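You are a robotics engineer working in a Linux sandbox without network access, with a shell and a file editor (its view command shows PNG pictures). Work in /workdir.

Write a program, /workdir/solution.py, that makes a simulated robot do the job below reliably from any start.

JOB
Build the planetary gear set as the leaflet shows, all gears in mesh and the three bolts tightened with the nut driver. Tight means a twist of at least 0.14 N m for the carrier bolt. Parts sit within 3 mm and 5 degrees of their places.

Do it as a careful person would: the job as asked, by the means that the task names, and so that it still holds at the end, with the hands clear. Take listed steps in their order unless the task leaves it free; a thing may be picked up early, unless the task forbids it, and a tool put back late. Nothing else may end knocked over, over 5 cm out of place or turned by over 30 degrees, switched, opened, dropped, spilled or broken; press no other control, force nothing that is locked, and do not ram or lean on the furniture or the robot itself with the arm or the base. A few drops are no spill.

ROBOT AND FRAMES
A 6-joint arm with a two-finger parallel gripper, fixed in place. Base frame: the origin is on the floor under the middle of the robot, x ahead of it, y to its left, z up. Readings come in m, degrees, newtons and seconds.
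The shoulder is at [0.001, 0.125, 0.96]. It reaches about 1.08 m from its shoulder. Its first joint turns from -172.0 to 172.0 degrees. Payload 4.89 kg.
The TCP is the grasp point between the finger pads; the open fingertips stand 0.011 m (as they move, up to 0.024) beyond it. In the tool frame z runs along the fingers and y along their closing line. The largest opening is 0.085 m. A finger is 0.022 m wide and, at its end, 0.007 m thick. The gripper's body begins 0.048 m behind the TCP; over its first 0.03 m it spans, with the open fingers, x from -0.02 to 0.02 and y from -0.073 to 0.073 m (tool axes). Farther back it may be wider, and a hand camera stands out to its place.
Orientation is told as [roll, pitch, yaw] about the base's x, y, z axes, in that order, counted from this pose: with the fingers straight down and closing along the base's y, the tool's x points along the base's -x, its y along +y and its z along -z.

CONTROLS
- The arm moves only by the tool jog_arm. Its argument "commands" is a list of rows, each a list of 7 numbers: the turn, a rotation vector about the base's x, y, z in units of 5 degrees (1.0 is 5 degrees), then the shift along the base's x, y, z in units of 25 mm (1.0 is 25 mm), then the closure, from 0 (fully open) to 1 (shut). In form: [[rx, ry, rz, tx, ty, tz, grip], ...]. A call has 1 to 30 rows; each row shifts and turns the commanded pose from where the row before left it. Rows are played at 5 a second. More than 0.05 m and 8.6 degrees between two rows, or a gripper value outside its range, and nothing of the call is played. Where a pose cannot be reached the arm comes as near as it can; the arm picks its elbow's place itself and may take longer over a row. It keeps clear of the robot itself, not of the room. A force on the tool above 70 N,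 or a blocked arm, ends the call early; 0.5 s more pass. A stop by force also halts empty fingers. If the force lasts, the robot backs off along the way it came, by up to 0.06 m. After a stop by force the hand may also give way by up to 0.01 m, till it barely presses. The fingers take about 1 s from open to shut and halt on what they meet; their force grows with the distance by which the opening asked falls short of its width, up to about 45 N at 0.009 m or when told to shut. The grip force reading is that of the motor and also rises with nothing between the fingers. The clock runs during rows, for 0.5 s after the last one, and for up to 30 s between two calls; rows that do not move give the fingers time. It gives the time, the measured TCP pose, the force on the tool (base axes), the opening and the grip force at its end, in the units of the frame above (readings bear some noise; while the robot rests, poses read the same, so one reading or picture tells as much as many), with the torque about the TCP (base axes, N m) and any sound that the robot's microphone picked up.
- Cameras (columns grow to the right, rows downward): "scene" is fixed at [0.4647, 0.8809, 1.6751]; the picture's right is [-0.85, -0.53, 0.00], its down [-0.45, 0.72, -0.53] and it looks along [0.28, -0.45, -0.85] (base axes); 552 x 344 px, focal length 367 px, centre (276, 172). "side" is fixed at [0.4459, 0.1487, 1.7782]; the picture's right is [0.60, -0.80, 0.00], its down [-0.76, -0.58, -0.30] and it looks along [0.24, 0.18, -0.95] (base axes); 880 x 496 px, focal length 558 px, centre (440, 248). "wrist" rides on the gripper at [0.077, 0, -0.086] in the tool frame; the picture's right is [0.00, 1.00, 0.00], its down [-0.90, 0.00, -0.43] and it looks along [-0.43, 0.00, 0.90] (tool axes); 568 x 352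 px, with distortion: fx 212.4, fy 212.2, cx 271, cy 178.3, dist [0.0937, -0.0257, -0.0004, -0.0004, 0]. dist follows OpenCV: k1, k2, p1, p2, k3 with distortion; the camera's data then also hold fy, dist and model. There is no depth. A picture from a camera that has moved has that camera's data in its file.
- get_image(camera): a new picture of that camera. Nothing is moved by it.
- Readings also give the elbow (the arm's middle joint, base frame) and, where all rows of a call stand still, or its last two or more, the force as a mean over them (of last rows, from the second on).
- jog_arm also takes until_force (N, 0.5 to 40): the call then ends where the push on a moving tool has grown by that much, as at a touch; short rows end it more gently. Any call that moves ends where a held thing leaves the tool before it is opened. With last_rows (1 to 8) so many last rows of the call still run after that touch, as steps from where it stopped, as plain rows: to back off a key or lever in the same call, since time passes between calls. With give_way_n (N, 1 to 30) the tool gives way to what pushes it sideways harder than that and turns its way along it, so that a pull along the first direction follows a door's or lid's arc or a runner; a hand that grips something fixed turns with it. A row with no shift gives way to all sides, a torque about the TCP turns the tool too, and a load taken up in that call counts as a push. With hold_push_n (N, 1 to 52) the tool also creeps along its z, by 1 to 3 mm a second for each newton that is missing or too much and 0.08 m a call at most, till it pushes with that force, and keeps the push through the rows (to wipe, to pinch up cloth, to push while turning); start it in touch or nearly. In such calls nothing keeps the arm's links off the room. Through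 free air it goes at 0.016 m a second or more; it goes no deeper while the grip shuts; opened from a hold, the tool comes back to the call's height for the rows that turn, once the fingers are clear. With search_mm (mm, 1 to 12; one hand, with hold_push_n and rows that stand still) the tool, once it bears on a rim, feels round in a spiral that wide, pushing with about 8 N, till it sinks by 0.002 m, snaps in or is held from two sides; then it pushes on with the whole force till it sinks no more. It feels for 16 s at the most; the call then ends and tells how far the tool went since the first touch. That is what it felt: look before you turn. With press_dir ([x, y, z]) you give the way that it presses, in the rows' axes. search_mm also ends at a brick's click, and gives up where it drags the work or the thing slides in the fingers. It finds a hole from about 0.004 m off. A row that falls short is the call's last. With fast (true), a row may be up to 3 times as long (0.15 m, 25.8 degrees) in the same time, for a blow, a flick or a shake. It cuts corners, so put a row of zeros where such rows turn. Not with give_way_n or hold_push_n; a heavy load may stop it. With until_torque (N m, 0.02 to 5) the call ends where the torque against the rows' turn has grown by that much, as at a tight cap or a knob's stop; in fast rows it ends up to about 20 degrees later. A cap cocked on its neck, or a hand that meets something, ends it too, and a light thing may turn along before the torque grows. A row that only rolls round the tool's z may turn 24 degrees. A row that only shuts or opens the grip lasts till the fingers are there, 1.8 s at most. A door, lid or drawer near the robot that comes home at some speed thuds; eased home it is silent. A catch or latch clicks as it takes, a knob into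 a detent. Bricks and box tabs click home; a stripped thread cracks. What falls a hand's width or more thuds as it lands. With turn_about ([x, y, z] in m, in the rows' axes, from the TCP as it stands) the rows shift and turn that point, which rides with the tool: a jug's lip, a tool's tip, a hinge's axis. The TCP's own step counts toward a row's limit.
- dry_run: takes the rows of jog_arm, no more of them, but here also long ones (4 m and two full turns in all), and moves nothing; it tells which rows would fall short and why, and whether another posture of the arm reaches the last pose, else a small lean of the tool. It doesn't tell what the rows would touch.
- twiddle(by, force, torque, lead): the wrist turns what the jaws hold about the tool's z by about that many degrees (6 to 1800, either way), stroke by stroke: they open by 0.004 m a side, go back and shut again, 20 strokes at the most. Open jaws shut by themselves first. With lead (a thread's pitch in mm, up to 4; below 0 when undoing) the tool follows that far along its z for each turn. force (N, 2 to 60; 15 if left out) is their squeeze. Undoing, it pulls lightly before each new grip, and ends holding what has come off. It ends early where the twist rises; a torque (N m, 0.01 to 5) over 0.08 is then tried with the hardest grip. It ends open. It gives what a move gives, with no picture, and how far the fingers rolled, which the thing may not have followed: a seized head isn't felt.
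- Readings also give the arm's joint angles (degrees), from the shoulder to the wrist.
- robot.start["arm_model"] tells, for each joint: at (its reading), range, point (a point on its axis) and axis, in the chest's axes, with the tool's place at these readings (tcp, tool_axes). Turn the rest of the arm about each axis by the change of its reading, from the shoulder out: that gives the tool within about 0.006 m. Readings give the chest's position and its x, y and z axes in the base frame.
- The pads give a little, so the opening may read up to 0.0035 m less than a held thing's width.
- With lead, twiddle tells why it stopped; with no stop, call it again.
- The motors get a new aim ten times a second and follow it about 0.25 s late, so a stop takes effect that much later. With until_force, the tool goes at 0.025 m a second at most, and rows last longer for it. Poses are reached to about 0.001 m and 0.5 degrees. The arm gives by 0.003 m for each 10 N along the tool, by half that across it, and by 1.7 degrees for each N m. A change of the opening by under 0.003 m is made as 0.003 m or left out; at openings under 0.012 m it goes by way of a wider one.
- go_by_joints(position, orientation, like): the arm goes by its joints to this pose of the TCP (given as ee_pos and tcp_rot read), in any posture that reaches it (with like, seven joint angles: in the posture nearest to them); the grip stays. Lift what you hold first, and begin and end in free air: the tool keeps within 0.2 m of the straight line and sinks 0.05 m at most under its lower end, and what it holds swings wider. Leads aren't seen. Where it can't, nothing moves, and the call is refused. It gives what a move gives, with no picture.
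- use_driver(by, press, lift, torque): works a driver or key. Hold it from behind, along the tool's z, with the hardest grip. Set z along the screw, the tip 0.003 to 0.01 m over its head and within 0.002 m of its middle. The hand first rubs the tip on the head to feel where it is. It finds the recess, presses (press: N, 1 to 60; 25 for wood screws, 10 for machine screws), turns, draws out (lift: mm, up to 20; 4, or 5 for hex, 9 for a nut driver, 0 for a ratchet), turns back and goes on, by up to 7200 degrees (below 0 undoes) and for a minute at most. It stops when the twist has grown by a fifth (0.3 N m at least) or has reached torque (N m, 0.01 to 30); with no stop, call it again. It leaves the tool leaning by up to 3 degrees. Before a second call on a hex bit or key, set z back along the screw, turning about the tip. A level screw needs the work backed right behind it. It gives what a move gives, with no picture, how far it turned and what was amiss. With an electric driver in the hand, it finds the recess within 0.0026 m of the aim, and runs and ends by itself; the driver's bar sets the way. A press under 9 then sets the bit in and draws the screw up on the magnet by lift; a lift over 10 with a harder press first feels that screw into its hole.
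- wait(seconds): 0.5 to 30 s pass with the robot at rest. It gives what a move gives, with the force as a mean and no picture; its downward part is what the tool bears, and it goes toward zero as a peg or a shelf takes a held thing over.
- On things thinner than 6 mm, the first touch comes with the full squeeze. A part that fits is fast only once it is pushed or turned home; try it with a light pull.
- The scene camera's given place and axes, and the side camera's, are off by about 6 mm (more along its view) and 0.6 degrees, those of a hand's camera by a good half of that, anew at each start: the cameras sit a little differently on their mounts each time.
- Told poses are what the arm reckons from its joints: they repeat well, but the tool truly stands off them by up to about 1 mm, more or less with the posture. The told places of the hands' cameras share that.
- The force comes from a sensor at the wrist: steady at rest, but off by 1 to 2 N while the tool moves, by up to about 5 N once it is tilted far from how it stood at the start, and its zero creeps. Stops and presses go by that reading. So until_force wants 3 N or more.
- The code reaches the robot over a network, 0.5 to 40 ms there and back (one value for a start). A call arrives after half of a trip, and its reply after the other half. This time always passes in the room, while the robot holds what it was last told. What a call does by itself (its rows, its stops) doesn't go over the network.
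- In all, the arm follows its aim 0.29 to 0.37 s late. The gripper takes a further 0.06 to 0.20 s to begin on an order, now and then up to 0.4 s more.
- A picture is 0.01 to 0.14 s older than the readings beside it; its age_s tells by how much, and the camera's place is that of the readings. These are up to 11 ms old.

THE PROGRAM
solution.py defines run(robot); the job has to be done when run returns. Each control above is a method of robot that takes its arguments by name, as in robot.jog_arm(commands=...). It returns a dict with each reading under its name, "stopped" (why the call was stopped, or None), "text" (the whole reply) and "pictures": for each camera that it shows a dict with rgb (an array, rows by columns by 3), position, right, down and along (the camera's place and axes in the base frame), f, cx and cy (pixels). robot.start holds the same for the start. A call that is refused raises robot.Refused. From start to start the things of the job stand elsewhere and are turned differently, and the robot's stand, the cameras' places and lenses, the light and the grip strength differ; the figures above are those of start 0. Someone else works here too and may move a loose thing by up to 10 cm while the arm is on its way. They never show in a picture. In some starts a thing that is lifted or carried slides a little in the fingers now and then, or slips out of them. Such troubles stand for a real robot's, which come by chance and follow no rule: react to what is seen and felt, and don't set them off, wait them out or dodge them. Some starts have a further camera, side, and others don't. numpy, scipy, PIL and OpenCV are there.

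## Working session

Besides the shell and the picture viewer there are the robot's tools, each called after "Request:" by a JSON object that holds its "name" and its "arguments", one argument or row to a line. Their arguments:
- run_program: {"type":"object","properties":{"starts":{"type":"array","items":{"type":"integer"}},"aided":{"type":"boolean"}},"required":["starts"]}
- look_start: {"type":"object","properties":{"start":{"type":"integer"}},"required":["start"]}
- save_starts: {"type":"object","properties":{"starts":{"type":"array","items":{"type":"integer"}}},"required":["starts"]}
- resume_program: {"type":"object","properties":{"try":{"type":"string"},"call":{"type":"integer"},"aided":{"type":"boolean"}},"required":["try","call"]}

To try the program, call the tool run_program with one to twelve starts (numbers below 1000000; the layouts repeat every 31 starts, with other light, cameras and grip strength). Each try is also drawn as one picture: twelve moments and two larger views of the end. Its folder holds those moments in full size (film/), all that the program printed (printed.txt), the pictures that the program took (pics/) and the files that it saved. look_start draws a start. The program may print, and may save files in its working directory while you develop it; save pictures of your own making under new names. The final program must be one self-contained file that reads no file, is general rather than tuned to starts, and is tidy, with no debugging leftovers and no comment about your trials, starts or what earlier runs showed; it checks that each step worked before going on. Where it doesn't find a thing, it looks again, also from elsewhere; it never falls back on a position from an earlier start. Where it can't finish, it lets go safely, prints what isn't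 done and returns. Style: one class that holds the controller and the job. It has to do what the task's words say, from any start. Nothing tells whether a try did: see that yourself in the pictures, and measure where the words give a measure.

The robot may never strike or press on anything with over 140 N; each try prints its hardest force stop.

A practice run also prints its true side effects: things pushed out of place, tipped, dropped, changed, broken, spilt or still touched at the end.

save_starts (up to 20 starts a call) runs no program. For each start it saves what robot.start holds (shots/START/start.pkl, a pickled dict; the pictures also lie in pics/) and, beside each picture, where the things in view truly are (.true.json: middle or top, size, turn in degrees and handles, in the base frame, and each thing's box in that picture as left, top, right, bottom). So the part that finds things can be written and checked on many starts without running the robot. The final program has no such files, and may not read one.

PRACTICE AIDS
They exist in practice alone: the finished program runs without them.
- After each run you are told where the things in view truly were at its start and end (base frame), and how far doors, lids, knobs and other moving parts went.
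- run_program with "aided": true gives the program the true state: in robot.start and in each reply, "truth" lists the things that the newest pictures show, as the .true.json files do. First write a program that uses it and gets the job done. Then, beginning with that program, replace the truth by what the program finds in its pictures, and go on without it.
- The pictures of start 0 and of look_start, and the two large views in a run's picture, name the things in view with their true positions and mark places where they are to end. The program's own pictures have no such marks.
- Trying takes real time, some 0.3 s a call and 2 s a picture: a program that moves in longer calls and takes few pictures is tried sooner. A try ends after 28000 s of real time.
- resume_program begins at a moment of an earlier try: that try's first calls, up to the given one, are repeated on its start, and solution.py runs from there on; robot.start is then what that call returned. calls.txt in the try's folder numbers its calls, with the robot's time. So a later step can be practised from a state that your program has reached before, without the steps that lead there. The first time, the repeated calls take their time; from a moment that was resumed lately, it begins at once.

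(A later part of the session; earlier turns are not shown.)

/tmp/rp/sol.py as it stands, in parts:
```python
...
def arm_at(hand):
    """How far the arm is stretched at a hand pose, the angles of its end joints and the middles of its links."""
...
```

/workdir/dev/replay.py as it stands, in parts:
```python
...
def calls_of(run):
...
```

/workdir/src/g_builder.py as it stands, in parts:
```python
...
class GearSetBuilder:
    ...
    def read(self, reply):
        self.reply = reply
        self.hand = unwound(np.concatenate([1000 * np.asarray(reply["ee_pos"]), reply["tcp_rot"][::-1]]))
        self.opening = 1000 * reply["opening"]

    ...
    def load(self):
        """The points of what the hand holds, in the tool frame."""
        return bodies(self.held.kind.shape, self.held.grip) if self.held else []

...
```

```bash
cd /workdir && cat src/d_survey.py src/f_grasps.py
```

```text
# ---------------------------------------------------------------- the bench from above

def chart_of(low, high, cell):
    """A grid of square cells over a part of the level plane."""
    xs, ys = (np.arange(low[k], high[k], cell, dtype=np.float32) for k in (0, 1))
    points = np.stack([*np.meshgrid(xs, ys), np.zeros((len(ys), len(xs)), np.float32)], axis=-1)
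    return Record(low=np.array(low[:2], float), cell=cell, points=points, size=points.shape[:2])


def cells_of(chart, points):
    """The column and row of the cells in which these points lie."""
    cells = ((np.asarray(points)[..., :2] - chart.low) / chart.cell).round().astype(np.int32)
    return np.clip(cells, 0, np.array(chart.size[::-1], np.int32) - 1)


def look_up(chart, values, points):
    cells = cells_of(chart, points)
    return values[cells[..., 1], cells[..., 0]]


def area_of(chart, points):
    """The cells within the convex outline of some points."""
    cells = ((points[:, :2] - chart.low) / chart.cell).round().astype(np.int32)
    return cv2.fillConvexPoly(np.zeros(chart.size, np.uint8), cv2.convexHull(cells), 1) > 0


def footprint(chart, thing):
    return area_of(chart, np.vstack(bodies(thing.shape, thing.pose)))


def depth_within(chart, area):
    """The distance of each cell of an area from its border."""
    return chart.cell * cv2.distanceTransform(area.astype(np.uint8), cv2.DIST_L2, 5)


def largest_patch(area):
    labels, count = ndimage.label(area)
    if count == 0:
        return area
    return labels == 1 + np.bincount(labels.ravel())[1:].argmax()


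def colours_at(views, chart, height):
    """For each view, the colour ratios and the light of a level plane, and the cells that it sees well."""
    points = chart.points + np.float32(height * UP)
    for view in views:
        pixels = project(view, points).astype(np.float32)
        layers = cv2.remap(np.dstack([view.red, view.blue, view.light, view.clear]), pixels, None, cv2.INTER_LINEAR)
        seen = (layers[..., 3] > 0.99) & (level_gap(points, view.eye) < 1.4 * (view.eye[2] - height))
        yield layers[..., 0], layers[..., 1], layers[..., 2], seen


def bare_bench(views, chart, height):
    """The cells in which any view sees the bench top itself."""
    bare = np.zeros(chart.size, bool)
    for red, blue, _, seen in colours_at(views, chart, height):
        bare |= seen & (np.hypot(red, blue) < 0.11)
    return largest_patch(depth_within(chart, bare) > 1.5 * chart.cell)


def colour_maps(views, chart, height):
    """Maps, from 0 to 1, of how much each cell shows the colours that the things have at their heights."""
    tests = dict(steel=lambda red, blue, light: np.minimum(np.hypot(red, blue) / 0.25, (0.55 - red) / 0.15),
                 wood=lambda red, blue, light: (red - 0.35) / 0.15,
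                 brass=lambda red, blue, light: (-blue - 0.355 * red) / 0.25,
                 bronze=lambda red, blue, light: (red - 0.62) / 0.15,
                 dark=lambda red, blue, light: -light / 0.8,
                 blue=lambda red, blue, light: (blue - red - 0.4) / 0.3)
    layers = {}
    for lift, names in ((8, ("steel", "wood")), (12, ("brass", "bronze", "dark")), (20, ("brass", "dark", "blue")), (85, ("blue",))):
        sums, count = np.zeros((len(names), *chart.size), np.float32), np.full(chart.size, 0.01, np.float32)
        for red, blue, light, seen in colours_at(views, chart, height + lift):
            bench = seen & (np.hypot(red, blue) < 0.11)
            light = light - (np.median(light[bench]) if bench.any() else 0)
            sums += [seen * np.clip(tests[name](red, blue, light), 0, 1) for name in names]
            count += seen
        layers.update({(name, lift): layer for name, layer in zip(names, sums / count)})
    return dict(steel=layers["steel", 8], wood=layers["wood", 8], bronze=layers["bronze", 12], dark=layers["dark", 12],
                brass=np.maximum(layers["brass", 12], 0.6 * layers["steel", 8]),
                brass_on_wood=np.maximum(layers["brass", 20], layers["dark", 20]),
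                blue=np.maximum(layers["blue", 20], layers["blue", 85]))


def likely_spots(chart, colour, band, count):
    """The places where a colour fills a band of radii and not what lies round that band."""
    ticks = np.arange(-int((band[1] + 10) / chart.cell), int((band[1] + 10) / chart.cell) + 1) * chart.cell
    radii = np.hypot(*np.meshgrid(ticks, ticks))
    inside = (radii >= band[0]) & (radii <= band[1])
    around = (radii >= band[0] - 20) & (radii <= band[1] + 10) & (np.abs(radii - np.clip(radii, *band)) > 4)
    response = cv2.filter2D(colour, -1, (inside / inside.sum() - around / around.sum()).astype(np.float32))
    spots = []
    while len(spots) < count and response.max() > 0.06:
        spots.append(chart.points[np.unravel_index(response.argmax(), chart.size)].astype(float))
        response[level_gap(chart.points, spots[-1]) < band[1] + 8] = 0
    return spots


def best_views(views, point, count=4):
    """Those of the views that show a point from nearest by."""
    showing = [view for view in views if sample(view.clear, project(view, point + circle(12, count=6))).min() > 0.99]
    return sorted(showing, key=lambda view: np.linalg.norm(view.eye - point))[:count]


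def recognise(views, kind, shape, guesses, radius):
    """The thing of a kind that fits the views best near some guessed poses."""
    views = suited(views, kind)
    pose = search(views, shape, guesses, radius, max(1.25, radius / 12))
    lean = 8 if 45 < lean_of(pose) < 135 else 0
    pose = refine(views, shape, pose, (3, 3, 1.5, lean, lean, 8 if kind.period or lean else 0))
    return thing_of(kind, shape, pose, score_of(views, shape, pose), checked=False)


def recognise_fallen(views, kind, spot, radius):
    """The thing of a kind that fits the views best as lying on others near a spot of the bench."""
    shape = SUN_FROM_SIDE if kind is SUN else [piece for piece in kind.shape if not piece.middle.any()]
    pose = search(views, shape, fallen_poses(kind, spot), radius, radius / 10)
    for _ in range(2):
        pose = refine(views, shape, pose, (3, 3, 4, 8, 8, 8), to_world(pose, kind.grip[1] * UP))
    possible = kind.leans or lean_of(pose) < 50
    return thing_of(kind, shape, pose, score_of(views, shape, pose) if possible else 0, checked=False, fallen=True)


def poses_near(thing):
    """Guesses of a thing's pose, turned a little either way; a lying driver may also point the other way."""
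    turns = (0, 3, -3) if thing.kind.period else (0,)
    if thing.shape is DRIVER.shape:
        turns = (*range(-8, 9, 2), *range(172, 189, 2))
    return [nudged(thing.pose, np.array([0, 0, 0, 0, 0, turn]), middle_of(thing)) for turn in turns]


def settled(views, thing, floor):
    """A thing that is fitted anew as resting on a floor, unless it lies on its side and is seen to be propped up."""
    views, lying = suited(views, thing.kind), 45 < lean_of(thing.pose) < 135
    pose, errors = thing.pose, np.array(thing.kind.leans) - lean_of(thing.pose)
    if lying and thing.kind is not BOLT and np.abs(errors).min() < 10:
        turn = min(errors, key=abs) * unit(np.cross(UP, pose.axes[:, 2]))
        pose = nudged(pose, np.concatenate([ORIGIN, turn]), middle_of(thing))
    points = np.vstack(bodies(thing.kind.shape, pose))
    foot = points[points[:, 2].argmin()] if lean_of(pose) > 45 else pose.origin
    ray = foot - views[-1].eye
    shift = ray * (floor - foot[2]) / ray[2]
    lean = 3 * (lying and thing.kind is BOLT)
    slack = (2, 2, 0, lean, lean, 2 * bool(thing.kind.period or lying))
    pose = refine(views, thing.shape, frame(pose.origin + shift, pose.axes), slack, foot + shift)
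    score = score_of(views, thing.shape, pose)
    propped = lying and foot[2] > floor + 5 and score < thing.score - 0.12
    return thing if propped else changed(thing, pose=pose, score=score)


def floor_at(spot, bench, things):
    """The height of the level surface on which a small thing at this spot rests."""
    for thing in things:
        local = relative(thing.pose, frame(spot)).origin
        if thing.kind is BLOCK and level_gap(RACK_HOLES, local).min() < 7:
            return bench + RACK_TOP - SHANK_LENGTH
        if thing.kind is BLOCK and abs(local[0]) < 105 and abs(local[1]) < 55:
            return bench + (PEG_TOP if level_gap(PEGS, local).min() < 11 else BLOCK_TOP)
        if thing.kind is CARRIER and level_gap(local, ORIGIN) < CARRIER.radius:
            return bench + CARRIER_FLOOR
    return bench


def find_block(views, chart, wood, bench):
    patch = largest_patch(wood > 0.5)
    if patch.sum() * chart.cell ** 2 < 8000:
        return []
    middle, size, angle = cv2.minAreaRect(chart.points[patch][:, :2].astype(np.float32))
    spot = np.array([*middle, bench])
    guesses = [frame(spot, turned(angle + 90 * (size[0] < size[1]) + turn)) for turn in (0, 180)]
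    return [recognise(best_views(views, spot), BLOCK, BLOCK.shape, guesses, 8)]


def spots_for(kind, chart, maps, things, bare, count):
    """The places at which it is worth looking for a kind, given the larger things."""
    standing = [thing.pose.origin * [1, 1, 0] for thing in things if thing.kind is DRIVER and lean_of(thing.pose) < 45]
    if kind is STAND and standing:
        return standing
    if kind.colour != "brass":
        return likely_spots(chart, maps[kind.colour], kind.band, count + 4)
    known = np.any([bare, *(footprint(chart, thing) for thing in things)], axis=0)
    enclosed = depth_within(chart, depth_within(chart, ~known) < 25) > 29
    spots = likely_spots(chart, maps["brass"] * enclosed, kind.band, count + 3)
    for block in (thing for thing in things if thing.kind is BLOCK):
        spots += likely_spots(chart, maps["brass_on_wood"] * footprint(chart, block), kind.band, 3)
    return spots


def candidates_at(views, kind, spot, fitted):
    """What a thing of a kind would be like at a spot, if any view shows the spot."""
    views = best_views(views, spot + kind.height / 2 * UP)
    shape, guesses = kind.shape, resting_poses(kind, spot)
    if not views:
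        return []
    if kind is DRIVER:
        lying = changed(recognise(views, kind, DRIVER_HANDLE, guesses[1:], 11), shape=shape)
        return [recognise(views, kind, DRIVER_HANDLE, guesses[:1], 11), recognise(views, kind, shape, poses_near(lying), 5)]
    if kind is SUN:
        return [recognise(views, kind, shape, guesses[:1], 11), recognise(views, kind, SUN_FROM_SIDE, guesses[1:], 14)]
    if kind is CARRIER and fitted:
        shape = assembly_shape(fitted)
        guesses = [frame(spot, turned(fitted[-1].carrier_spin + turn)) for turn in range(-60, 60, 6)]
    return [recognise(views, kind, shape, guesses, 11 if kind.leans else 8)]


def racked_bolt(block, hole):
    """A bolt that hangs by its head in a hole of the block's rack."""
    pose = compose(block.pose, frame(hole + (RACK_TOP - SHANK_LENGTH) * UP))
    return thing_of(BOLT, BOLT_HEAD, pose)


def found_again(views, things):
    """Those of the things that some view shows, each fitted anew near its place."""
    showing = [(thing, best_views(views, middle_of(thing))) for thing in things if not thing.fallen]
    return [recognise(views, thing.kind, thing.shape, [thing.pose], 4) for thing, views in showing if views]


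def find_things(views, chart, bench, bare, known, fitted, held):
    """The things on the bench, other than the fitted and held parts; known ones are also sought where they were."""
    def missing(kind):
        return kind.count - sum(part.kind is kind for part in (*things, *fitted, *held))

    maps = colour_maps(views, chart, bench)
    things = find_block(views, chart, maps["wood"], bench)
    racked = [racked_bolt(block, hole) for block in things for hole in RACK_HOLES]
    things += [bolt for bolt in found_again(views, racked) if bolt.score > 0.35]
    for group in ((CARRIER, RING, PLATE), (DRIVER,), (STAND,), (SUN, PLANET, THRUST), (WASHER,), (NEEDLE, BOLT)):
        count, candidates = sum(map(missing, group)), []
        if group[0] is WASHER:
            tall = [points for thing in things if thing.kind in (SUN, DRIVER) for points in bodies(thing.shape, thing.pose)]
            views = [hidden(view, tall) for view in views]
        for kind in filter(missing, group):
            for spot in spots_for(kind, chart, maps, things, bare, count):
                candidates += candidates_at(views, kind, spot + floor_at(spot, bench, things) * UP, fitted)
            candidates += found_again(views, [thing for thing in known if thing.kind is kind])
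        for thing in sorted(candidates, key=lambda thing: -thing.score):
            spare = 2 * (thing.kind.colour == "brass")
            if missing(thing.kind) + spare > 0 and credible(thing, chart, bare) and not any(overlap(thing, other) for other in things):
                things.append(thing)
                gaps = level_gap(chart.points, middle_of(thing))
                for colour in maps.values():
                    colour[(gaps < thing.kind.radius + 5) & (gaps > thing.kind.band[0] - 8)] = 0
    return things


def find_fallen(views, chart, free, kind, place):
    """What looks most like a part that has slipped out over a place of the bench and lies on other things.

    Only the likeliest of the free spots that show the part's colour are tried.
    """
    colour = colour_maps(views, chart, place[2])[kind.colour] * free
    spots = place + corners(range(-140, 141, 28), range(-140, 141, 28), (0,))
    shares = look_up(chart, colour, spots[:, None] + circle(sum(kind.band) / 2)).mean(axis=1)
    spots = spots[shares > 0.2][np.argsort((level_gap(spots, place) - 150 * shares)[shares > 0.2])]
    best = thing_of(kind, kind.shape, frame(place), 0)
    for spot in spots[:4 if kind is DRIVER else 12 if kind is SUN else 28]:
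        showing = best_views(views, spot + 30 * UP, 3)
        if showing and best.score < 0.6:
            best = max(best, recognise_fallen(showing, kind, spot, 20), key=lambda thing: thing.score)
    return best


def credible(thing, chart, bare):
    """Whether a candidate fits well enough; large blue things can pass for a driver, but have no bench round them."""
    if thing.kind is DRIVER and look_up(chart, bare, middle_of(thing) + circle(48)).mean() < 0.7:
        return thing.score > 0.44
    return thing.score > (0.15 if thing.kind in (CARRIER, STAND) else 0.22)


def overlap(thing, other):
    """Whether two things would take up the same room."""
    gap = level_gap(middle_of(thing), middle_of(other))
    if other.kind is BLOCK:
        return thing.kind.radius > 20 and gap < BLOCK.radius
    if thing.kind is STAND and other.kind is DRIVER or other.kind is RING and gap + thing.kind.radius < RING.band[0]:
        return False
    return gap < 0.85 * (thing.kind.radius + other.kind.radius) + 12 * (thing.score < 0.3)

# ---------------------------------------------------------------- ways to take a part

FIT, RAISE, MOVE = "fit", "raise", "move"


def grasp_of(thing, purpose, cost, point, drop, yaw, pitch, width=None):
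    """A way to take a thing: to fit it, to raise it upright or only to move it to a better place."""
    width = width or thing.kind.grip[0]
    hand = pinching(point, drop, width, yaw, pitch)
    cost += 0.02 * abs(wrap(yaw - bearing(point - SHOULDER))) + 0.5 * (pitch < 0)
    return Record(purpose=purpose, cost=cost, point=point, hand=hand, width=width)


def leaning(pose, lean):
    """The pose of a driver in its stand, tipped toward the shoulder."""
    axis = heading(bearing(pose.origin - SHOULDER) - 90)
    return nudged(pose, np.concatenate([ORIGIN, lean * axis]), pose.origin + 16 * UP)


def upright_grasps(thing, floor):
    kind, spin = thing.kind, spin_of(thing.pose)
    _, contact, tips = kind.grip
    point = to_world(thing.pose, contact * UP)
    drop = min(contact - tips, point[2] - floor + (0.9 if kind is WASHER else -0.3))
    for lean, turn in itertools.product((2, 4) if kind is DRIVER else (), (90, -90)):
        grasp, pose = grasp_of(thing, FIT, 15 * lean, point, drop, bearing(point - SHOULDER) + turn, 0), leaning(thing.pose, lean)
        yield changed(grasp, pose=pose, point=to_world(pose, contact * UP),
                      hand=hand_holding(relative(hand_frame(grasp.hand), thing.pose), pose))
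    for yaw in spin + np.arange(0, 360, 15 if kind is RING else 12):
        if kind is RING:
            yield from (grasp_of(thing, purpose, cost, point + RING_WALL * heading(yaw + turn), drop, yaw, pitch)
                        for turn in (90, -90) for purpose, cost, pitch in ((FIT, 0, 0), (MOVE, 200, 20), (MOVE, 200, -20)))
            continue
        for pitch in (0, 8, -8, 16, -16, 25, -25, 33, -33, 40, -40, 46):
            direct = abs(pitch) < (20 if kind is WASHER else 1)
            yield grasp_of(thing, FIT if direct else MOVE, abs(pitch) + 200 * (not direct), point,
                           drop if direct else min(drop + 2, point[2] - floor - 1, contact - 6.5 * (kind is PLATE)), yaw, pitch)


def fallen_grasps(thing, floor):
    """Ways to take a tilted thing, with the closing line across its axis, so that it can be set down level."""
    for grasp in upright_grasps(thing, floor):
        skew = abs(heading(grasp.hand[3] + 90) @ thing.pose.axes[:, 2])
        pitch = upright_pitch(relative(hand_frame(grasp.hand), thing.pose))
        if skew < 0.2 and abs(pitch) < 45:
            yield changed(grasp, purpose=MOVE, cost=100 * skew + abs(pitch) + abs(grasp.hand[4]) / 2)


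def inverted_grasps(thing, floor):
    point = to_world(thing.pose, 21 * UP)
    for yaw, pitch in itertools.product(np.arange(0, 360, 12), (0, 15, -15, 30, -30, 42)):
        yield grasp_of(thing, MOVE, 200 + abs(pitch), point, point[2] - floor - 1, yaw, pitch)


def side_grasps(thing, floor):
    kind, ends = thing.kind, [thing.pose]
    if kind is NEEDLE:
        ends.append(compose(thing.pose, frame(kind.height * UP, turned(pitch=180))))
    for pose in ends:
        yaw = bearing(pose.axes[:, 2])
        depth = min(to_world(pose, kind.side_grip * UP)[2] - floor - 1, kind.radius - 1, 10)
        ways = [(RAISE, 160 - pitch, 0, pitch) for pitch in (60, 53, 46)]
        ways += [(MOVE, 200 + abs(pitch) + abs(wrap(turn, 180)), turn, pitch)
                 for turn in (0, 15, -15, 30, -30, 180, 165, 195, 150, 210) for pitch in (0, 15, -15, 28, -28, 38, -38, 45)]
        for (purpose, cost, turn, pitch), drop in itertools.product(ways, (depth, depth - 2)):
            behind, ahead = pad_chord(drop, pitch)
            point = to_world(pose, (kind.side_grip + (ahead - behind) / 2 - 0.2 * abs(wrap(turn, 180))) * UP)
            grasp = grasp_of(thing, purpose, cost + 3 * (depth - drop), point, drop, yaw + turn, pitch)
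            yield changed(grasp, pose=pose)
        crosswise = (90, 100, 80, -90, -100, -80) if kind.height < 30 else ()
        for turn, pitch in itertools.product(crosswise, (0, 15, -15, 28, -28, 38, -38, 45)):
            yield grasp_of(thing, MOVE, 250 + abs(pitch) + 2 * abs(abs(turn) - 90), middle_of(thing), depth,
                           yaw + turn, pitch, kind.height)


def best_grasp(thing, floor, relief):
    """The cheapest way to take a thing that keeps clear of all else, or None."""
    lean = lean_of(thing.pose)
    ways = upright_grasps if lean < 45 else side_grasps if lean < 135 else inverted_grasps
    if thing.fallen and lean < 50:
        ways = fallen_grasps
    best = None
    for grasp in sorted(ways(thing, floor), key=lambda grasp: grasp.cost):
        if best and grasp.cost >= best.cost:
            break
        for play, penalty in ((12, 0), (6, 8)):
            margin = margin_at(relief, grasp.hand, grasp.width + play)
            cost = grasp.cost + penalty + {2: 12, 4: 5, 8: 1, 14: 0}.get(margin, np.inf)
            if cost < (best.cost if best else np.inf):
                best = Record(**{"pose": thing.pose, **vars(grasp), "cost": cost, "opening": grasp.width + play})
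    return best
```

```bash
cd /workdir && cat src/e_robot.py; grep -n '#81[2-6] \|#85[6-9] \|#860 ' runs/029_start23/log.txt | cut -c1-250; grep -l 'leant' runs/*/log.txt; ls runs/029_start23/film
```

```text
# ---------------------------------------------------------------- the arm and the room that it needs

SHOULDER = np.array([60.0, 0.0, 960.0])
UPPER_ARM, FOREARM, WRIST_OFFSET, WRIST_LINK, TOOL_LENGTH, LINK_RADIUS = 425.0, 392.0, 134.0, 100.0, 242.0, 58.0
FULL_SPAN = UPPER_ARM + FOREARM
FULL_OPENING, PAD_WIDTH = 85.0, 22.0
MARGINS = (2, 4, 8, 14, 22)


def arm_at(hand):
    """How far the arm is stretched at a hand pose, the angles of its end joints and the middles of its links."""
    tool = hand_frame(hand)
    wrist = tool.origin - TOOL_LENGTH * tool.axes[:, 2]
    swing = bearing(wrist - SHOULDER) - np.degrees(np.arcsin(WRIST_OFFSET / max(level_gap(wrist, SHOULDER), WRIST_OFFSET)))
    side = heading(swing + 90)
    link = unit(np.cross(tool.axes[:, 2], side))
    end = wrist - WRIST_LINK * link - WRIST_OFFSET * side
    span = np.linalg.norm(end - SHOULDER)
    inward = unit(SHOULDER - end)
    bend = np.arccos(np.clip((FOREARM ** 2 + span ** 2 - UPPER_ARM ** 2) / (2 * FOREARM * span), -1, 1))
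    forearm = np.cos(bend) * inward + np.sin(bend) * np.cross(side, inward)
    links = np.vstack([np.linspace(wrist, wrist - WRIST_LINK * link, 3), end + 0.5 * WRIST_OFFSET * side,
                       np.linspace(end, end + 250 * forearm, 6), wrist + 50 * tool.axes[:, 2]])
    return Record(span=span, swing=swing, twist=bearing(-link @ tool.axes * [1, -1, 1]), links=links)


def reachable(hand, reserve=4.0):
    arm = arm_at(hand)
    return (190 + 10 * reserve < arm.span < FULL_SPAN - reserve
            and abs(arm.twist) < 172 - 2 * reserve and abs(arm.swing) < 165)


def unwound(hand):
    """The same hand pose, with the yaw at which the last joint takes it."""
    arm = arm_at(hand)
    yaw = arm.swing - arm.twist
    return np.array([*hand[:3], yaw + wrap(hand[3] - yaw), *hand[4:]])


def hand_at(pose):
    """The hand pose of a tool frame."""
    angles = Rotation.from_matrix(pose.axes @ FINGERS_DOWN).as_euler("xyz", degrees=True)
    return unwound(np.concatenate([pose.origin, angles[::-1]]))


def hand_holding(grip, pose):
    """The hand pose that brings a part to a pose, given the part's pose in the tool frame."""
    return hand_at(compose(pose, relative(grip, frame(ORIGIN))))


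def upright_pitch(grip):
    """The pitch of the hand at which a held part is upright."""
    return hand_holding(grip, frame(ORIGIN))[4]


def shifted(hand, shift):
    return hand + np.concatenate([shift, np.zeros(3)])


def orbited(hand, point, turn):
    """A hand pose, carried round the vertical through a point."""
    return unwound(np.array([*(point + turned(turn) @ (hand[:3] - point)), hand[3] + turn, *hand[4:]]))


def within_reach(hand):
    """A hand pose, drawn in toward the shoulder if the arm would be fully stretched there."""
    for _ in range(12):
        if arm_at(shifted(hand, 15 * UP)).span > FULL_SPAN - 4:
            hand = shifted(hand, 6 * heading(bearing(SHOULDER - hand[:3])))
    return hand


def fingertip(opening):
    """How far the fingertips stand beyond the TCP; they swing on an arc."""
    return float(np.interp(opening, [0, 13, 26, 38, 51, 68, 85], [23.8, 24.1, 23.6, 22.5, 20.6, 16.7, 10.9]))


def loft(first, second, counts):
    """Points that fill the body between two rectangles, each given as (x from, x to, y from, y to, z)."""
    layers = np.linspace(first, second, counts[2])
    return np.vstack([corners(np.linspace(*row[:2], counts[0]), np.linspace(*row[2:4], counts[1]), row[4:]) for row in layers])


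@functools.lru_cache(maxsize=None)
def gripper(opening):
    """The fingers and the rest of the hand as convex sets of points in the tool frame."""
    tip, half = fingertip(opening), opening / 2
    knuckle = (-15, 15, half, half + 23, tip - 40)
    joint = (-21, 21, max(half - 12, 0), half + 35, tip - 58)
    finger = [loft((-11, 11, half, half + 7, tip), (-11, 11, half, half + 8, tip - 40), (6, 3, 9)),
              loft((-8, 8, half + 1, half + 11, tip - 8), knuckle, (4, 3, 7))]
    linkage = [loft(knuckle, joint, (4, 4, 3)), loft(joint, (-21, 21, 0, half + 35, -78), (4, 6, 4))]
    sides = np.array([[1, 1, 1], [1, -1, 1]])
    return Record(
        fingers=[side * points for side in sides for points in finger],
        linkage=[side * points for side in sides for points in linkage],
        body=np.vstack([*(circle(41, z, 20) for z in range(-85, -190, -13)),
                        loft((-54, -35, -20, 20, -83), (-54, -35, -20, 20, -128), (2, 4, 4)),
                        loft((62, 90, -14, 14, -80), (72, 100, -14, 14, -115), (3, 3, 4))]))


def relief_of(chart, surroundings, things):
    """The heights of everything on the bench, widened by each of the margins and by the arm's radius."""
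    heights = surroundings.copy()
    solids = [points for thing in things for points in bodies(thing.shape, thing.pose)]
    for points in sorted(solids, key=lambda points: points[:, 2].max()):
        cv2.fillConvexPoly(heights, cv2.convexHull(cells_of(chart, points)), float(points[:, 2].max()))
    heights = np.maximum(heights, surroundings)
    sizes = [2 * int(margin / chart.cell) + 1 for margin in (*MARGINS, LINK_RADIUS)]
    return Record(chart=chart, layers=[cv2.dilate(heights, cv2.getStructuringElement(cv2.MORPH_ELLIPSE, (size, size)))
                                       for size in sizes])


def lift_needed(relief, hand, opening, level, load=()):
    """How far a hand, with the points of its load, has to rise to keep the margin of this level."""
    tool, parts = hand_frame(hand), gripper(round(opening))
    groups = [(to_world(tool, np.vstack([*parts.fingers, *load])), level),
              (to_world(tool, np.vstack([*parts.linkage, parts.body])) - 4 * UP, min(level + 2, len(MARGINS) - 1)),
              (arm_at(hand).links - LINK_RADIUS * UP, -1)]
    return max((look_up(relief.chart, relief.layers[layer], points) - points[:, 2]).max() for points, layer in groups)


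def margin_at(relief, hand, opening):
    """The widest margin that a hand keeps on its way down to a pose, or 0 if it can't get there."""
    margin = 0
    if reachable(hand) and reachable(shifted(hand, 60 * UP)):
        for level, width in enumerate(MARGINS[:-1]):
            if lift_needed(relief, hand, opening, level) > 0:
                break
            margin = width
    return margin


def crowding(thing, hand, opening):
    """A measure of how near the hand comes to the round pieces of a thing; a touch counts as 1."""
    parts = gripper(round(opening))
    points = to_world(relative(thing.pose, hand_frame(hand)), np.vstack([*parts.fingers, *parts.linkage, parts.body]))
    total = 0.0
    for piece in (piece for piece in thing.shape if piece.bottom is not None and piece.radius):
        radii = level_gap(points, piece.middle)
        total += np.exp(-np.max([radii - piece.radius, piece.inner - radii, points[:, 2] - piece.top], axis=0).min() / 3)
    return total


def pad_chord(drop, pitch):
    """Where a level line, at a height above a pad's lowest corner, enters and leaves the pad."""
    tilt = np.radians(max(abs(pitch), 1e-3))
    behind = drop * np.tan(tilt)
    return -behind, min(drop / np.tan(tilt), PAD_WIDTH / np.cos(tilt) - behind)


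def pinching(point, drop, width, yaw, pitch):
    """The hand pose at which the pads meet on a point, with their lowest corners a drop below it."""
    side = 1 if pitch >= 0 else -1
    corner = point - drop * UP + side * np.mean(pad_chord(drop, pitch)) * heading(yaw)
    origin = corner - turned(yaw, pitch) @ FINGERS_DOWN @ [-side * PAD_WIDTH / 2, 0, fingertip(width)]
    return unwound(np.array([*origin, yaw, pitch, 0.0]))


def path_between(start, goal, height_needed):
    """Hand poses that lead from one to another over everything in between, or None.

    Where the straight way is out of reach, the path bulges in or out, and the hand stands upright on the way.
    """
    middle = (start + goal) / 2
    inward = unit((SHOULDER - middle[:3]) * [1, 1, 0])
    for righting, bulge in itertools.product((0, 1), (0, 60, 140, -80, 240, -200)):
        length = level_gap(start, goal) + np.pi * abs(bulge)
        turn = np.linalg.norm(goal[3:] - start[3:]) + np.pi * righting * np.abs([start[4:], goal[4:]]).max()
        shares = np.linspace(0, 1, 2 + int(max(length / 30, turn / 7.5)))[:, None]
        path = start + shares * (goal - start)
        path[:, :3] += bulge * np.sin(np.pi * shares) * inward
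        path[:, 4:] *= 1 - righting * np.sin(np.pi * shares)
        heights = np.array([max(hand[2], height_needed(hand)) for hand in path])
        steps = np.abs(np.arange(len(path))[:, None] - np.arange(len(path)))
        path[:, 2] = (heights - 15 * np.maximum(steps - 1, 0)).max(axis=1)
        twists = [arm_at(hand).twist for hand in path]
        if all(reachable(hand, 0) for hand in path) and np.abs(np.diff(twists)).max() < 90:
            return path
    return None
712:MEASURE #812 bolt 0.71 [720.88 498.52 745.68] moved [-0.06 -0.78  1.15] lean 70.8 spin -134.8 TRUE d=[-0.12 -1.48 -0.32] tilt 76 
713:PICK #812 bolt raise cost 108.3 [ 706.33  478.5   766.12 -125.99   60.      0.  ] 22
714:   #813 jog 1  t=1542 [705.  479.9 809.3] [-127.9   60.    -0.2] F [-0.9, 0.0, 1.1] M [-0.11, 0.0, -0.1] op 21.5 0.1    
715:   #814 jog 2  t=1543 [706.6 477.9 809. ] [-126.3   60.    -0.2] F [-0.9, 0.1, 1.0] M [-0.13, 0.01, -0.11] op 21.5 0.1    
716:ODD #815 {'the forearm leant on something, up to 27 N': ''}
717:   #815 jog 15 {'until_force': 5.0} t=1547 [706.6 479.2 768.9] [-126.1   60.1    0.1] F [-1.4, -0.1, 1.1] M [-0.11, -0.03, -0.13] op 21.5 0.1    
718:ODD #816 {'the forearm leant on something, up to 27 N': ''}
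719:   #816 jog 4  t=1548 [706.7 479.3 805.5] [-126.3   59.9   -0.2] F [-1.0, 0.0, 1.1] M [-0.11, -0.01, -0.1] op 21.5 0.1    
720:TROUBLE #816 RuntimeError('the fingers met something beside the bolt') in ['fit', 'bring_to_seat', 'take', 'pick', 'pick']
745:   #856 jog 1  t=1632 [705.7 479.4 811.1] [-128.6   59.8   -0.3] F [-0.8, 0.0, 1.4] M [-0.14, 0.02, -0.07] op 22.1 0.1    
746:   #857 jog 2  t=1632 [706.9 478.6 812.2] [-125.9   59.8   -0.3] F [-1.0, -0.1, 1.1] M [-0.12, 0.0, -0.1] op 22.1 0.0    
747:ODD #858 {'the forearm leant on something, up to 10 N': ''}
748:   #858 jog 16 {'until_force': 5.0} t=1636 [706.7 478.8 767.6] [-125.8   59.9   -0.2] F [-1.3, 0.0, 1.4] M [-0.15, -0.01, -0.12] op 22.1 0.0    
749:ODD #859 {'the forearm leant on something, up to 13 N': ''}
750:   #859 jog 1  t=1638 [706.9 478.8 768.2] [-125.6   60.     0. ] F [-1.1, 0.2, 1.9] M [-0.19, 0.02, -0.12] op 9.9 38.8    
751:ODD #860 {'the forearm leant on something, up to 14 N': ''}
752:   #860 jog 3  t=1639 [706.6 478.7 781.7] [-125.8   59.9   -0.2] F [-0.9, -0.5, 1.7] M [-0.17, 0.04, -0.08] op 9.9 38.7    
runs/029_start23/log.txt
00_0s.png
01_50s.png
02_147s.png
03_243s.png
04_406s.png
05_559s.png
06_826s.png
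07_1078s.png
08_1332s.png
09_1548s.png
10_1810s.png
11_2117s.png
```

```bash
cd /workdir && cat dev/pre.py; cat src/a_geometry.py src/b_parts.py
```

```text
import sys; sys.path.insert(0,'/workdir/dev')
from replay import *
G=code(); globals().update(G); exec(open('/workdir/dev/va.py').read())
"""Builds the planetary gear set of the leaflet with a six-joint arm and its wrist camera.

Lengths are in millimetres and angles in degrees.  A hand pose is the array
[x, y, z, yaw, pitch, roll] of the TCP; a positive pitch lifts the camera over the fingers.
A part's pose is its origin, in the middle of its underside, and its axes.
"""
import contextlib
import functools
import itertools
from types import SimpleNamespace as Record

import cv2
import numpy as np
from scipy import ndimage, optimize
from scipy.spatial.transform import Rotation

ORIGIN = np.zeros(3)
UP = np.array([0.0, 0.0, 1.0])
YAW = np.array([0.0, 0.0, 0.0, 1.0, 0.0, 0.0])
FINGERS_DOWN = np.diag([-1.0, 1.0, -1.0])
NOMINAL_BENCH_HEIGHT = 740.0


# ---------------------------------------------------------------- geometry

def changed(record, **fields):
    return Record(**{**vars(record), **fields})


def wrap(angle, period=360.0):
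    return (angle + period / 2) % period - period / 2


def heading(angle):
    """Level unit vectors at these angles about the vertical."""
    angle = np.radians(angle)
    return np.stack([np.cos(angle), np.sin(angle), np.zeros_like(angle)], axis=-1)


def bearing(vector):
    return np.degrees(np.arctan2(vector[..., 1], vector[..., 0]))


def unit(vector):
    return vector / np.maximum(np.linalg.norm(vector, axis=-1, keepdims=True), 1e-9)


def level_gap(first, second):
    return np.linalg.norm(np.asarray(first)[..., :2] - np.asarray(second)[..., :2], axis=-1)


def turned(yaw=0.0, pitch=0.0, roll=0.0):
    return Rotation.from_euler("xyz", [roll, pitch, yaw], degrees=True).as_matrix()


def frame(origin, axes=None):
    return Record(origin=np.array(origin, float), axes=np.eye(3) if axes is None else axes)


def hand_frame(hand):
    return frame(hand[:3], turned(*hand[3:]) @ FINGERS_DOWN)


def to_world(pose, points):
    return np.asarray(points, float) @ pose.axes.T + pose.origin


def compose(outer, inner):
    return frame(to_world(outer, inner.origin), outer.axes @ inner.axes)


def relative(outer, pose):
    return frame((pose.origin - outer.origin) @ outer.axes, outer.axes.T @ pose.axes)


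def nudged(pose, change, pivot=None):
    """A pose shifted by the first three numbers and turned by the last three, about a pivot or its origin."""
    turn, pivot = Rotation.from_rotvec(change[3:], degrees=True).as_matrix(), pose.origin if pivot is None else pivot
    return frame(pivot + turn @ (pose.origin - pivot) + change[:3], turn @ pose.axes)


def spin_of(pose):
    return float(bearing(pose.axes[:, 0]))


def lean_of(pose):
    return float(np.degrees(np.arccos(np.clip(pose.axes[2, 2], -1, 1))))


def corners(xs, ys, zs):
    return np.array(list(itertools.product(xs, ys, zs)), float)


def circle(radius, z=0.0, count=24):
    return radius * heading(np.arange(count) * 360.0 / count) + z * UP

# ---------------------------------------------------------------- the parts

def solid(radius, bottom, top, weight=1.0, at=ORIGIN, inner=0.0):
    """A cylinder, or with an inner radius a tube; weight is the trust put in its outline."""
    normals = circle(1.0, count=int(np.clip(4 * radius, 16, 80)))
    return Record(middle=at, rim=at + radius * normals, normals=normals, radius=radius, inner=inner,
                  bottom=bottom, top=top, weight=weight, dark=False)


def face(radius, z, weight=1.0, at=ORIGIN):
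    """A circular edge on an upper face."""
    return solid(radius, None, z, weight, at)


def bore(radius, z, weight=1.0, at=ORIGIN):
    """The mouth of a hole, which is darker than its surroundings."""
    return changed(face(radius, z, weight, at), dark=True)


def slab(length, width, top, weight=1.0, at=ORIGIN):
    """A box, of which only the upper edges are looked for."""
    normals = np.repeat(heading(np.arange(4) * 90.0), 16, axis=0)
    along = np.tile(np.linspace(-1, 1, 16), 4)[:, None] * np.cross(UP, normals)
    return Record(middle=at, rim=at + (normals + along) * [length / 2, width / 2, 0], normals=normals,
                  radius=None, inner=0.0, bottom=0.0, top=top, weight=weight, dark=False)


def placed(shape, pose, weight=1.0):
    """The pieces of an upright shape, moved to a pose within another part."""
    lift, level = pose.origin[2], frame(pose.origin * [1, 1, 0], pose.axes)
    return [changed(piece, middle=to_world(level, piece.middle), rim=to_world(level, piece.rim),
                    normals=piece.normals @ pose.axes.T, top=piece.top + lift, weight=piece.weight * weight,
                    bottom=None if piece.bottom is None else piece.bottom + lift) for piece in shape]


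def weighted(shape, weights):
    return [changed(piece, weight=weight) for piece, weight in zip(shape, weights)]


def bodies(shape, pose):
    """The solid pieces of a shape as convex sets of points; a wide tube comes in sectors."""
    sets = []
    for piece in (piece for piece in shape if piece.bottom is not None):
        rims = [piece.rim]
        if piece.inner > 30:
            walls = np.stack([piece.rim, piece.middle + piece.inner * piece.normals], axis=1)
            rims = [np.roll(walls, -first, axis=0)[:5:2].reshape(-1, 3) for first in range(0, len(walls), 4)]
        sets += [to_world(pose, np.vstack([rim + piece.bottom * UP, rim + piece.top * UP])) for rim in rims]
    return sets


def kind_of(name, count, radius, height, shape, **more):
    """A kind of thing.

    period: the turn after which it looks the same, if it is not round.
    colour, band: the colour map in which the survey finds it, between these radii.
    middle: the height of the middle of its bulk.
    grip: the width that the fingers take, the height of the contact and that of the fingertips.
    leans, side_grip: how its axis leans when it lies on its side, and from which height the fingers take it then.
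    drop: how far over its seat it is let go, where the fingers have no room to follow.
    """
    traits = dict(period=None, colour="steel", band=(0, radius), middle=height / 2, grip=None, teeth=None,
                  leans=(), side_grip=None, drop=0.0)
    return Record(name=name, count=count, radius=radius, height=height, shape=shape, **{**traits, **more})


PINS = 41.25 * heading(np.array([0.0, 120.0, 240.0]))
POSTS = 42.0 * heading(np.array([60.0, 180.0, 300.0]))
CARRIER_FLOOR, GEAR_SEAT, POST_TOP, PIN_TOP = 10.0, 12.0, 31.0, 35.0
BLOCK_TOP, PEG_TOP, RACK_TOP = 9.0, 18.0, 29.0
PEGS = corners((-72, -24, 24, 72), (27,), (0,))
RACK_HOLES = corners((18, 48, 78), (-29,), (0,))
SHANK_LENGTH, THREAD_LENGTH, THREAD_PITCH, TIGHT_TIP = 16.0, 6.0, 1.0, 20.0
SOCKET_SEAT, SOCKET_DEPTH = 32.0, 8.0
RING_WALL = 62.2

CARRIER = kind_of("carrier", 1, 71, PIN_TOP, [
    solid(71, 0, CARRIER_FLOOR, 0), face(70.6, CARRIER_FLOOR, 0.5), solid(5, 0, 24, 0), face(4.75, 24.6),
    *(piece for at in PINS for piece in (solid(5.8, 0, PIN_TOP - 1, 0, at), face(5.85, PIN_TOP - 1, 1, at))),
    *(piece for at in POSTS for piece in (solid(7, 0, POST_TOP, 0, at), face(7, POST_TOP, 0.5, at),
                                          bore(3.1, POST_TOP, 1, at)))], period=120)
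WASHER = kind_of("bronze washer", 4, 15, 2, [solid(15, 0, 2, inner=6.8), face(6.8, 2, 0.3)],
                 colour="bronze", grip=(30, 1, -2.5), drop=6.0)
NEEDLE = kind_of("needle bearing", 3, 9, 18, [solid(9, 0, 18, inner=6.2), bore(6.2, 18)],
                 colour="brass", grip=(18, 11, 4), leans=(90,), side_grip=10.5)
PLANET = kind_of("planet gear", 3, 21, 18, [solid(21, 0, 18, 0, inner=9.4), bore(9.4, 18), face(15.6, 18, 0.3)],
                 grip=(41.5, 11, 4), teeth=Record(count=15, radii=(17.8,), z=18))
SUN = kind_of("sun gear", 1, 24.5, 56, [solid(24.5, 0, 18, 0), solid(10, 18, 56), solid(11, 38, 52, 0)],
              middle=16, grip=(22.4, 46, 36), teeth=Record(count=18, radii=(21.5,), z=18), leans=(90, 110), side_grip=36)
SUN_FROM_SIDE = weighted(SUN.shape, (0.5, 1, 0))
RING = kind_of("ring gear", 1, 68, 33, [solid(68, 0, 33, inner=65), solid(65, 0, 18, 0, inner=57.5), face(65, 33)],
               colour="dark", band=(58, 69), grip=(11.5, 9, 0.6), teeth=Record(count=48, radii=(59.5, 61), z=18), drop=11.0)
PLATE = kind_of("carrier plate", 1, 53, 20, [
    solid(53, 0, 5), solid(17, 5, 20, 0.5, inner=11.3), bore(11.3, 20),
    *(face(6.2, 5, 1, at) for at in PINS), *(bore(3.3, 5, 1, at) for at in POSTS)], period=120, grip=(34, 13, 7))
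THRUST = kind_of("thrust bearing", 1, 21, 10, [solid(21, 0, 10, inner=11.2), face(11.2, 10)], grip=(42, 6, 2))
BOLT = kind_of("bolt", 3, 6.5, 25, [solid(2.5, 0, SHANK_LENGTH), solid(6.5, SHANK_LENGTH, 17), solid(5.4, 17, 25)],
               colour="brass", band=(0, 9), grip=(10, 22, 18.5), leans=(76, 88, 102), side_grip=19.5)
BOLT_HEAD = BOLT.shape[1:]
DRIVER = kind_of("nut driver", 1, 15, 109, [
    solid(6, 5, 30), solid(3.7, 30, 52), solid(10.5, 55.3, 59, 0.5), solid(15, 63, 102), solid(12.7, 102, 110, 0), face(12.7, 110)],
    colour="blue", middle=85, grip=(30, 88, 68), leans=(90,), side_grip=72)
DRIVER_HANDLE = weighted(DRIVER.shape, (0, 0, 0, 1, 0, 1))
DRIVER_ENDS = weighted(DRIVER.shape, (0, 0, 2, 0, 0, 1))
STAND = kind_of("driver's stand", 1, 34, 27, [slab(55, 55, 27), bore(8.5, 27, 2)], period=90)
BLOCK = kind_of("wooden block", 1, 56, RACK_TOP, [
    slab(210, 110, BLOCK_TOP), slab(94, 30, RACK_TOP, 0.3, RACK_HOLES[1]),
    *(solid(10, 0, PEG_TOP, 0, at) for at in PEGS), *(bore(3.6, RACK_TOP, 2, at) for at in RACK_HOLES)],
    period=360, colour="wood")


def assembly_shape(fitted, weight=0.5):
    """The carrier with the parts that are fitted to it."""
    return CARRIER.shape + [piece for part in fitted for piece in placed(part.kind.shape, part.seat, weight)]


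def thing_of(kind, shape, pose, score=1.0, checked=True, fallen=False):
    """A thing on the bench; it is checked once seen from near by, and fallen if it lies on other things."""
    return Record(kind=kind, shape=shape, pose=pose, score=score, checked=checked, fallen=fallen)


def middle_of(thing):
    return to_world(thing.pose, thing.kind.middle * UP)


def resting_poses(kind, spot):
    """The ways in which a thing can rest on a spot of a level surface."""
    spins = np.arange(0, kind.period, 6) if kind.period else (0,)
    poses = [frame(spot, turned(spin)) for spin in spins]
    if kind is BOLT:
        poses = [frame(spot + kind.height * UP, turned(pitch=180))]
    for lean in kind.leans:
        tipped = frame(-kind.middle * turned(0, lean)[:, 2], turned(0, lean))
        lift = -np.vstack(bodies(kind.shape, tipped))[:, 2].min()
        poses += [compose(frame(spot + lift * UP, turned(direction)), tipped)
                  for direction in np.arange(0, 180 if kind is NEEDLE else 360, 15)]
    return poses


def fallen_poses(kind, spot):
    """The ways in which a thing can lie on others, with the place where the fingers take it over a spot of the bench."""
    leans, contact = np.degrees(np.arcsin(np.array([6, 12, 18]) / max(kind.radius, 28))), kind.grip[1]
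    tilts = [turned(), *(turned(direction, lean) for lean in leans for direction in range(0, 360, 30))]
    tilts += [turned(direction, lean) for lean in (72, 90, 108) for direction in range(0, 360, 15) if kind.leans]
    return [frame(spot + (max(contact * axes[2, 2], 10) + lift) * UP - contact * axes[:, 2], axes)
            for axes in tilts for lift in range(0, 45, 6)]
```

View /workdir/runs/029_start23/film/09_1548s.png

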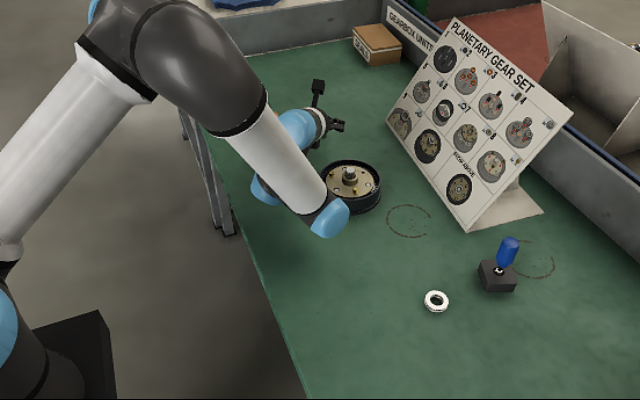

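```bash
cd /workdir && cat > /tmp/a.py <<'E'
exec(open('/workdir/dev/pre.py').read())
np.set_printoptions(precision=1,suppress=True,linewidth=200)
h=np.array([706.6,479.2,768.9,-126.1,60.1,0.1]); a=arm_at(h); print(a.span,a.swing,a.twist); print(a.links)
C=calls_of('runs/029_start23') if 0 else None
import pickle
C=pickle.load(open('runs/029_start23/calls.pkl','rb'))
print(C[815][2]['text']); print(C[0][2]['arm_model'])
E
python3 /tmp/a.py; cat dev/replay.py | head -60
```

```text
556.0063534107978 17.928834334140262 160.13049423748464
[[ 582.7  309.9  889.5]
 [ 555.1  301.   848.8]
 [ 527.6  292.1  808. ]
 [ 548.2  228.4  808. ]
 [ 568.8  164.6  808. ]
 [ 549.1  158.3  853.5]
 [ 529.4  151.9  899. ]
 [ 509.7  145.5  944.5]
 [ 490.   139.1  990. ]
 [ 470.3  132.8 1035.5]
 [ 608.3  344.9  864.6]]
"""replay(run, upto=None, own=False) -> (G, d): plays recorded replies into the current code."""
import sys,os,glob,pickle,traceback,numpy as np
from PIL import Image
class End(BaseException): pass
import functools
@functools.lru_cache(None)
def calls_of(run):
    run=sorted(glob.glob('/workdir/runs/'+run+'*'),key=len)[0]
    calls=pickle.load(open(run+'/calls.pkl','rb'))
    files=sorted(glob.glob(run+'/pics/*_wrist.png'),key=lambda f:int(os.path.basename(f).split('_')[0]))
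    i=0
    for name,k,r in calls:
        if r['pictures']:
            if 'wrist' in r['pictures']: stem=files[i][:-len('wrist.png')]; i+=1
            for c,p in r['pictures'].items(): p['file']=stem+c+'.png'
    return run,calls
def with_rgb(r):
    for p in r['pictures'].values(): p['rgb']=np.array(Image.open(p['file']).convert('RGB'))
    return r
class Fake:
    class Refused(Exception): pass
    def __init__(s,calls,upto): s.calls=calls; s.i=0; s.start=with_rgb(calls[0][2]); s.upto=upto or len(calls)-1
    def __getattr__(s,name):
        def g(**k):
            s.i+=1
            if s.i>s.upto: print('END at',s.i,name); raise End()
            n,k0,r=s.calls[s.i]
            if n!=name: print('DIVERGED at',s.i,name,n); raise End()
            return with_rgb(r)
        return g
def code(run=None):
    src=open(run+'/solution.py').read() if run else '\n'.join(open(f).read() for f in sorted(glob.glob('/workdir/src/*.py')))+open('/workdir/dev/wrap.py').read()
    os.makedirs('/tmp/rp',exist_ok=True); os.chdir('/tmp/rp'); open('sol.py','w').write(src)
    G={'__name__':'sol'}; exec(compile(src,'/tmp/rp/sol.py','exec'),G); return G
def replay(run,upto=None,own=False,main=None):
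    run,calls=calls_of(run); G=code(run if own else None)
    d=G['Dev'](Fake(calls,upto)); G['frames']=[]
    try: (main or G['main'])(d)
    except BaseException as e:
        if not isinstance(e,End): traceback.print_exc(limit=-3)
        tb=e.__traceback__; G['frames']={}
        while tb: G['frames'][tb.tb_frame.f_code.co_name]=tb.tb_frame.f_locals; tb=tb.tb_next
    return G,dTraceback (most recent call last):
  File "/tmp/a.py", line 6, in <module>
    C=pickle.load(open('runs/029_start23/calls.pkl','rb'))
                  ~~~~^^^^^^^^^^^^^^^^^^^^^^^^^^^^^^^^^^^
FileNotFoundError: [Errno 2] No such file or directory: 'runs/029_start23/calls.pkl'
```

```bash
cd /workdir && cat > /tmp/a.py <<'E'
exec(open('/workdir/dev/pre.py').read())
np.set_printoptions(precision=1,suppress=True,linewidth=200)
run,C=calls_of('029_start23')
print(C[815][2]['text']); m=C[0][2]['arm_model']; print(m)
E
python3 /tmp/a.py; grep CALIB runs/029_start23/log.txt
```

```text
time: 1547.0
ee_pos: [0.7066, 0.4792, 0.7689]
tcp_rot: [0.1, 60.1, -126.1]
contact_force: [-1.4, -0.1, 1.1]
moment: [-0.11, -0.03, -0.13]
opening: 0.0215
grasp_force: 0.1
joint angles: [17.9, 61.3, 0.0, 94.2, 210.1, 59.4, 160.1]
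elbow: [0.413, 0.121, 1.164]
joints allow a turn about the tool's z of: [10.0, -330.0]
the forearm leant on something, up to 27 N
chest position: [-0.0008, -0.0001, 0.9602]
chest axes: [[1.0, 0.0, 0.0007], [0.0, 1.0, 0.0002], [-0.0007, -0.0002, 1.0]]
{'at': [9.62, -8.21, 0.0, 111.27, 103.0, 90.04, 9.66], 'range': [[-170.0, 170.0], [-95.0, 112.0], [0.0, 0.0], [2.0, 164.0], [-66.0, 273.0], [-170.0, 170.0], [-175.0, 175.0]], 'point': [[0.06, 0.0, 0.0], [0.0369, 0.1361, 0.0], [0.0369, 0.1361, 0.0], [-0.001, -0.0032, 0.4206], [0.3755, 0.0606, 0.332], [0.3543, 0.1858, 0.332], [0.4528, 0.2024, 0.2319]], 'axis': [[0.0, 0.0, 1.0], [-0.1671, 0.9859, 0.0], [0.0, 0.0, 0.0], [-0.1671, 0.9859, 0.0], [0.1671, -0.9859, 0.0], [-0.9859, -0.1671, 0.0011], [-0.001, -0.0009, -1.0]], 'slides': [False, False, False, False, False, False, False], 'tcp': [0.4526, 0.2023, 0.0899], 'tool_axes': [[-1.0, 0.0007, 0.001], [0.0007, 1.0, -0.0009], [-0.001, -0.0009, -1.0]]}
CALIBRATED [ 3.57  0.66  3.97  0.13  0.11 -0.25] 739.2119060692467
```

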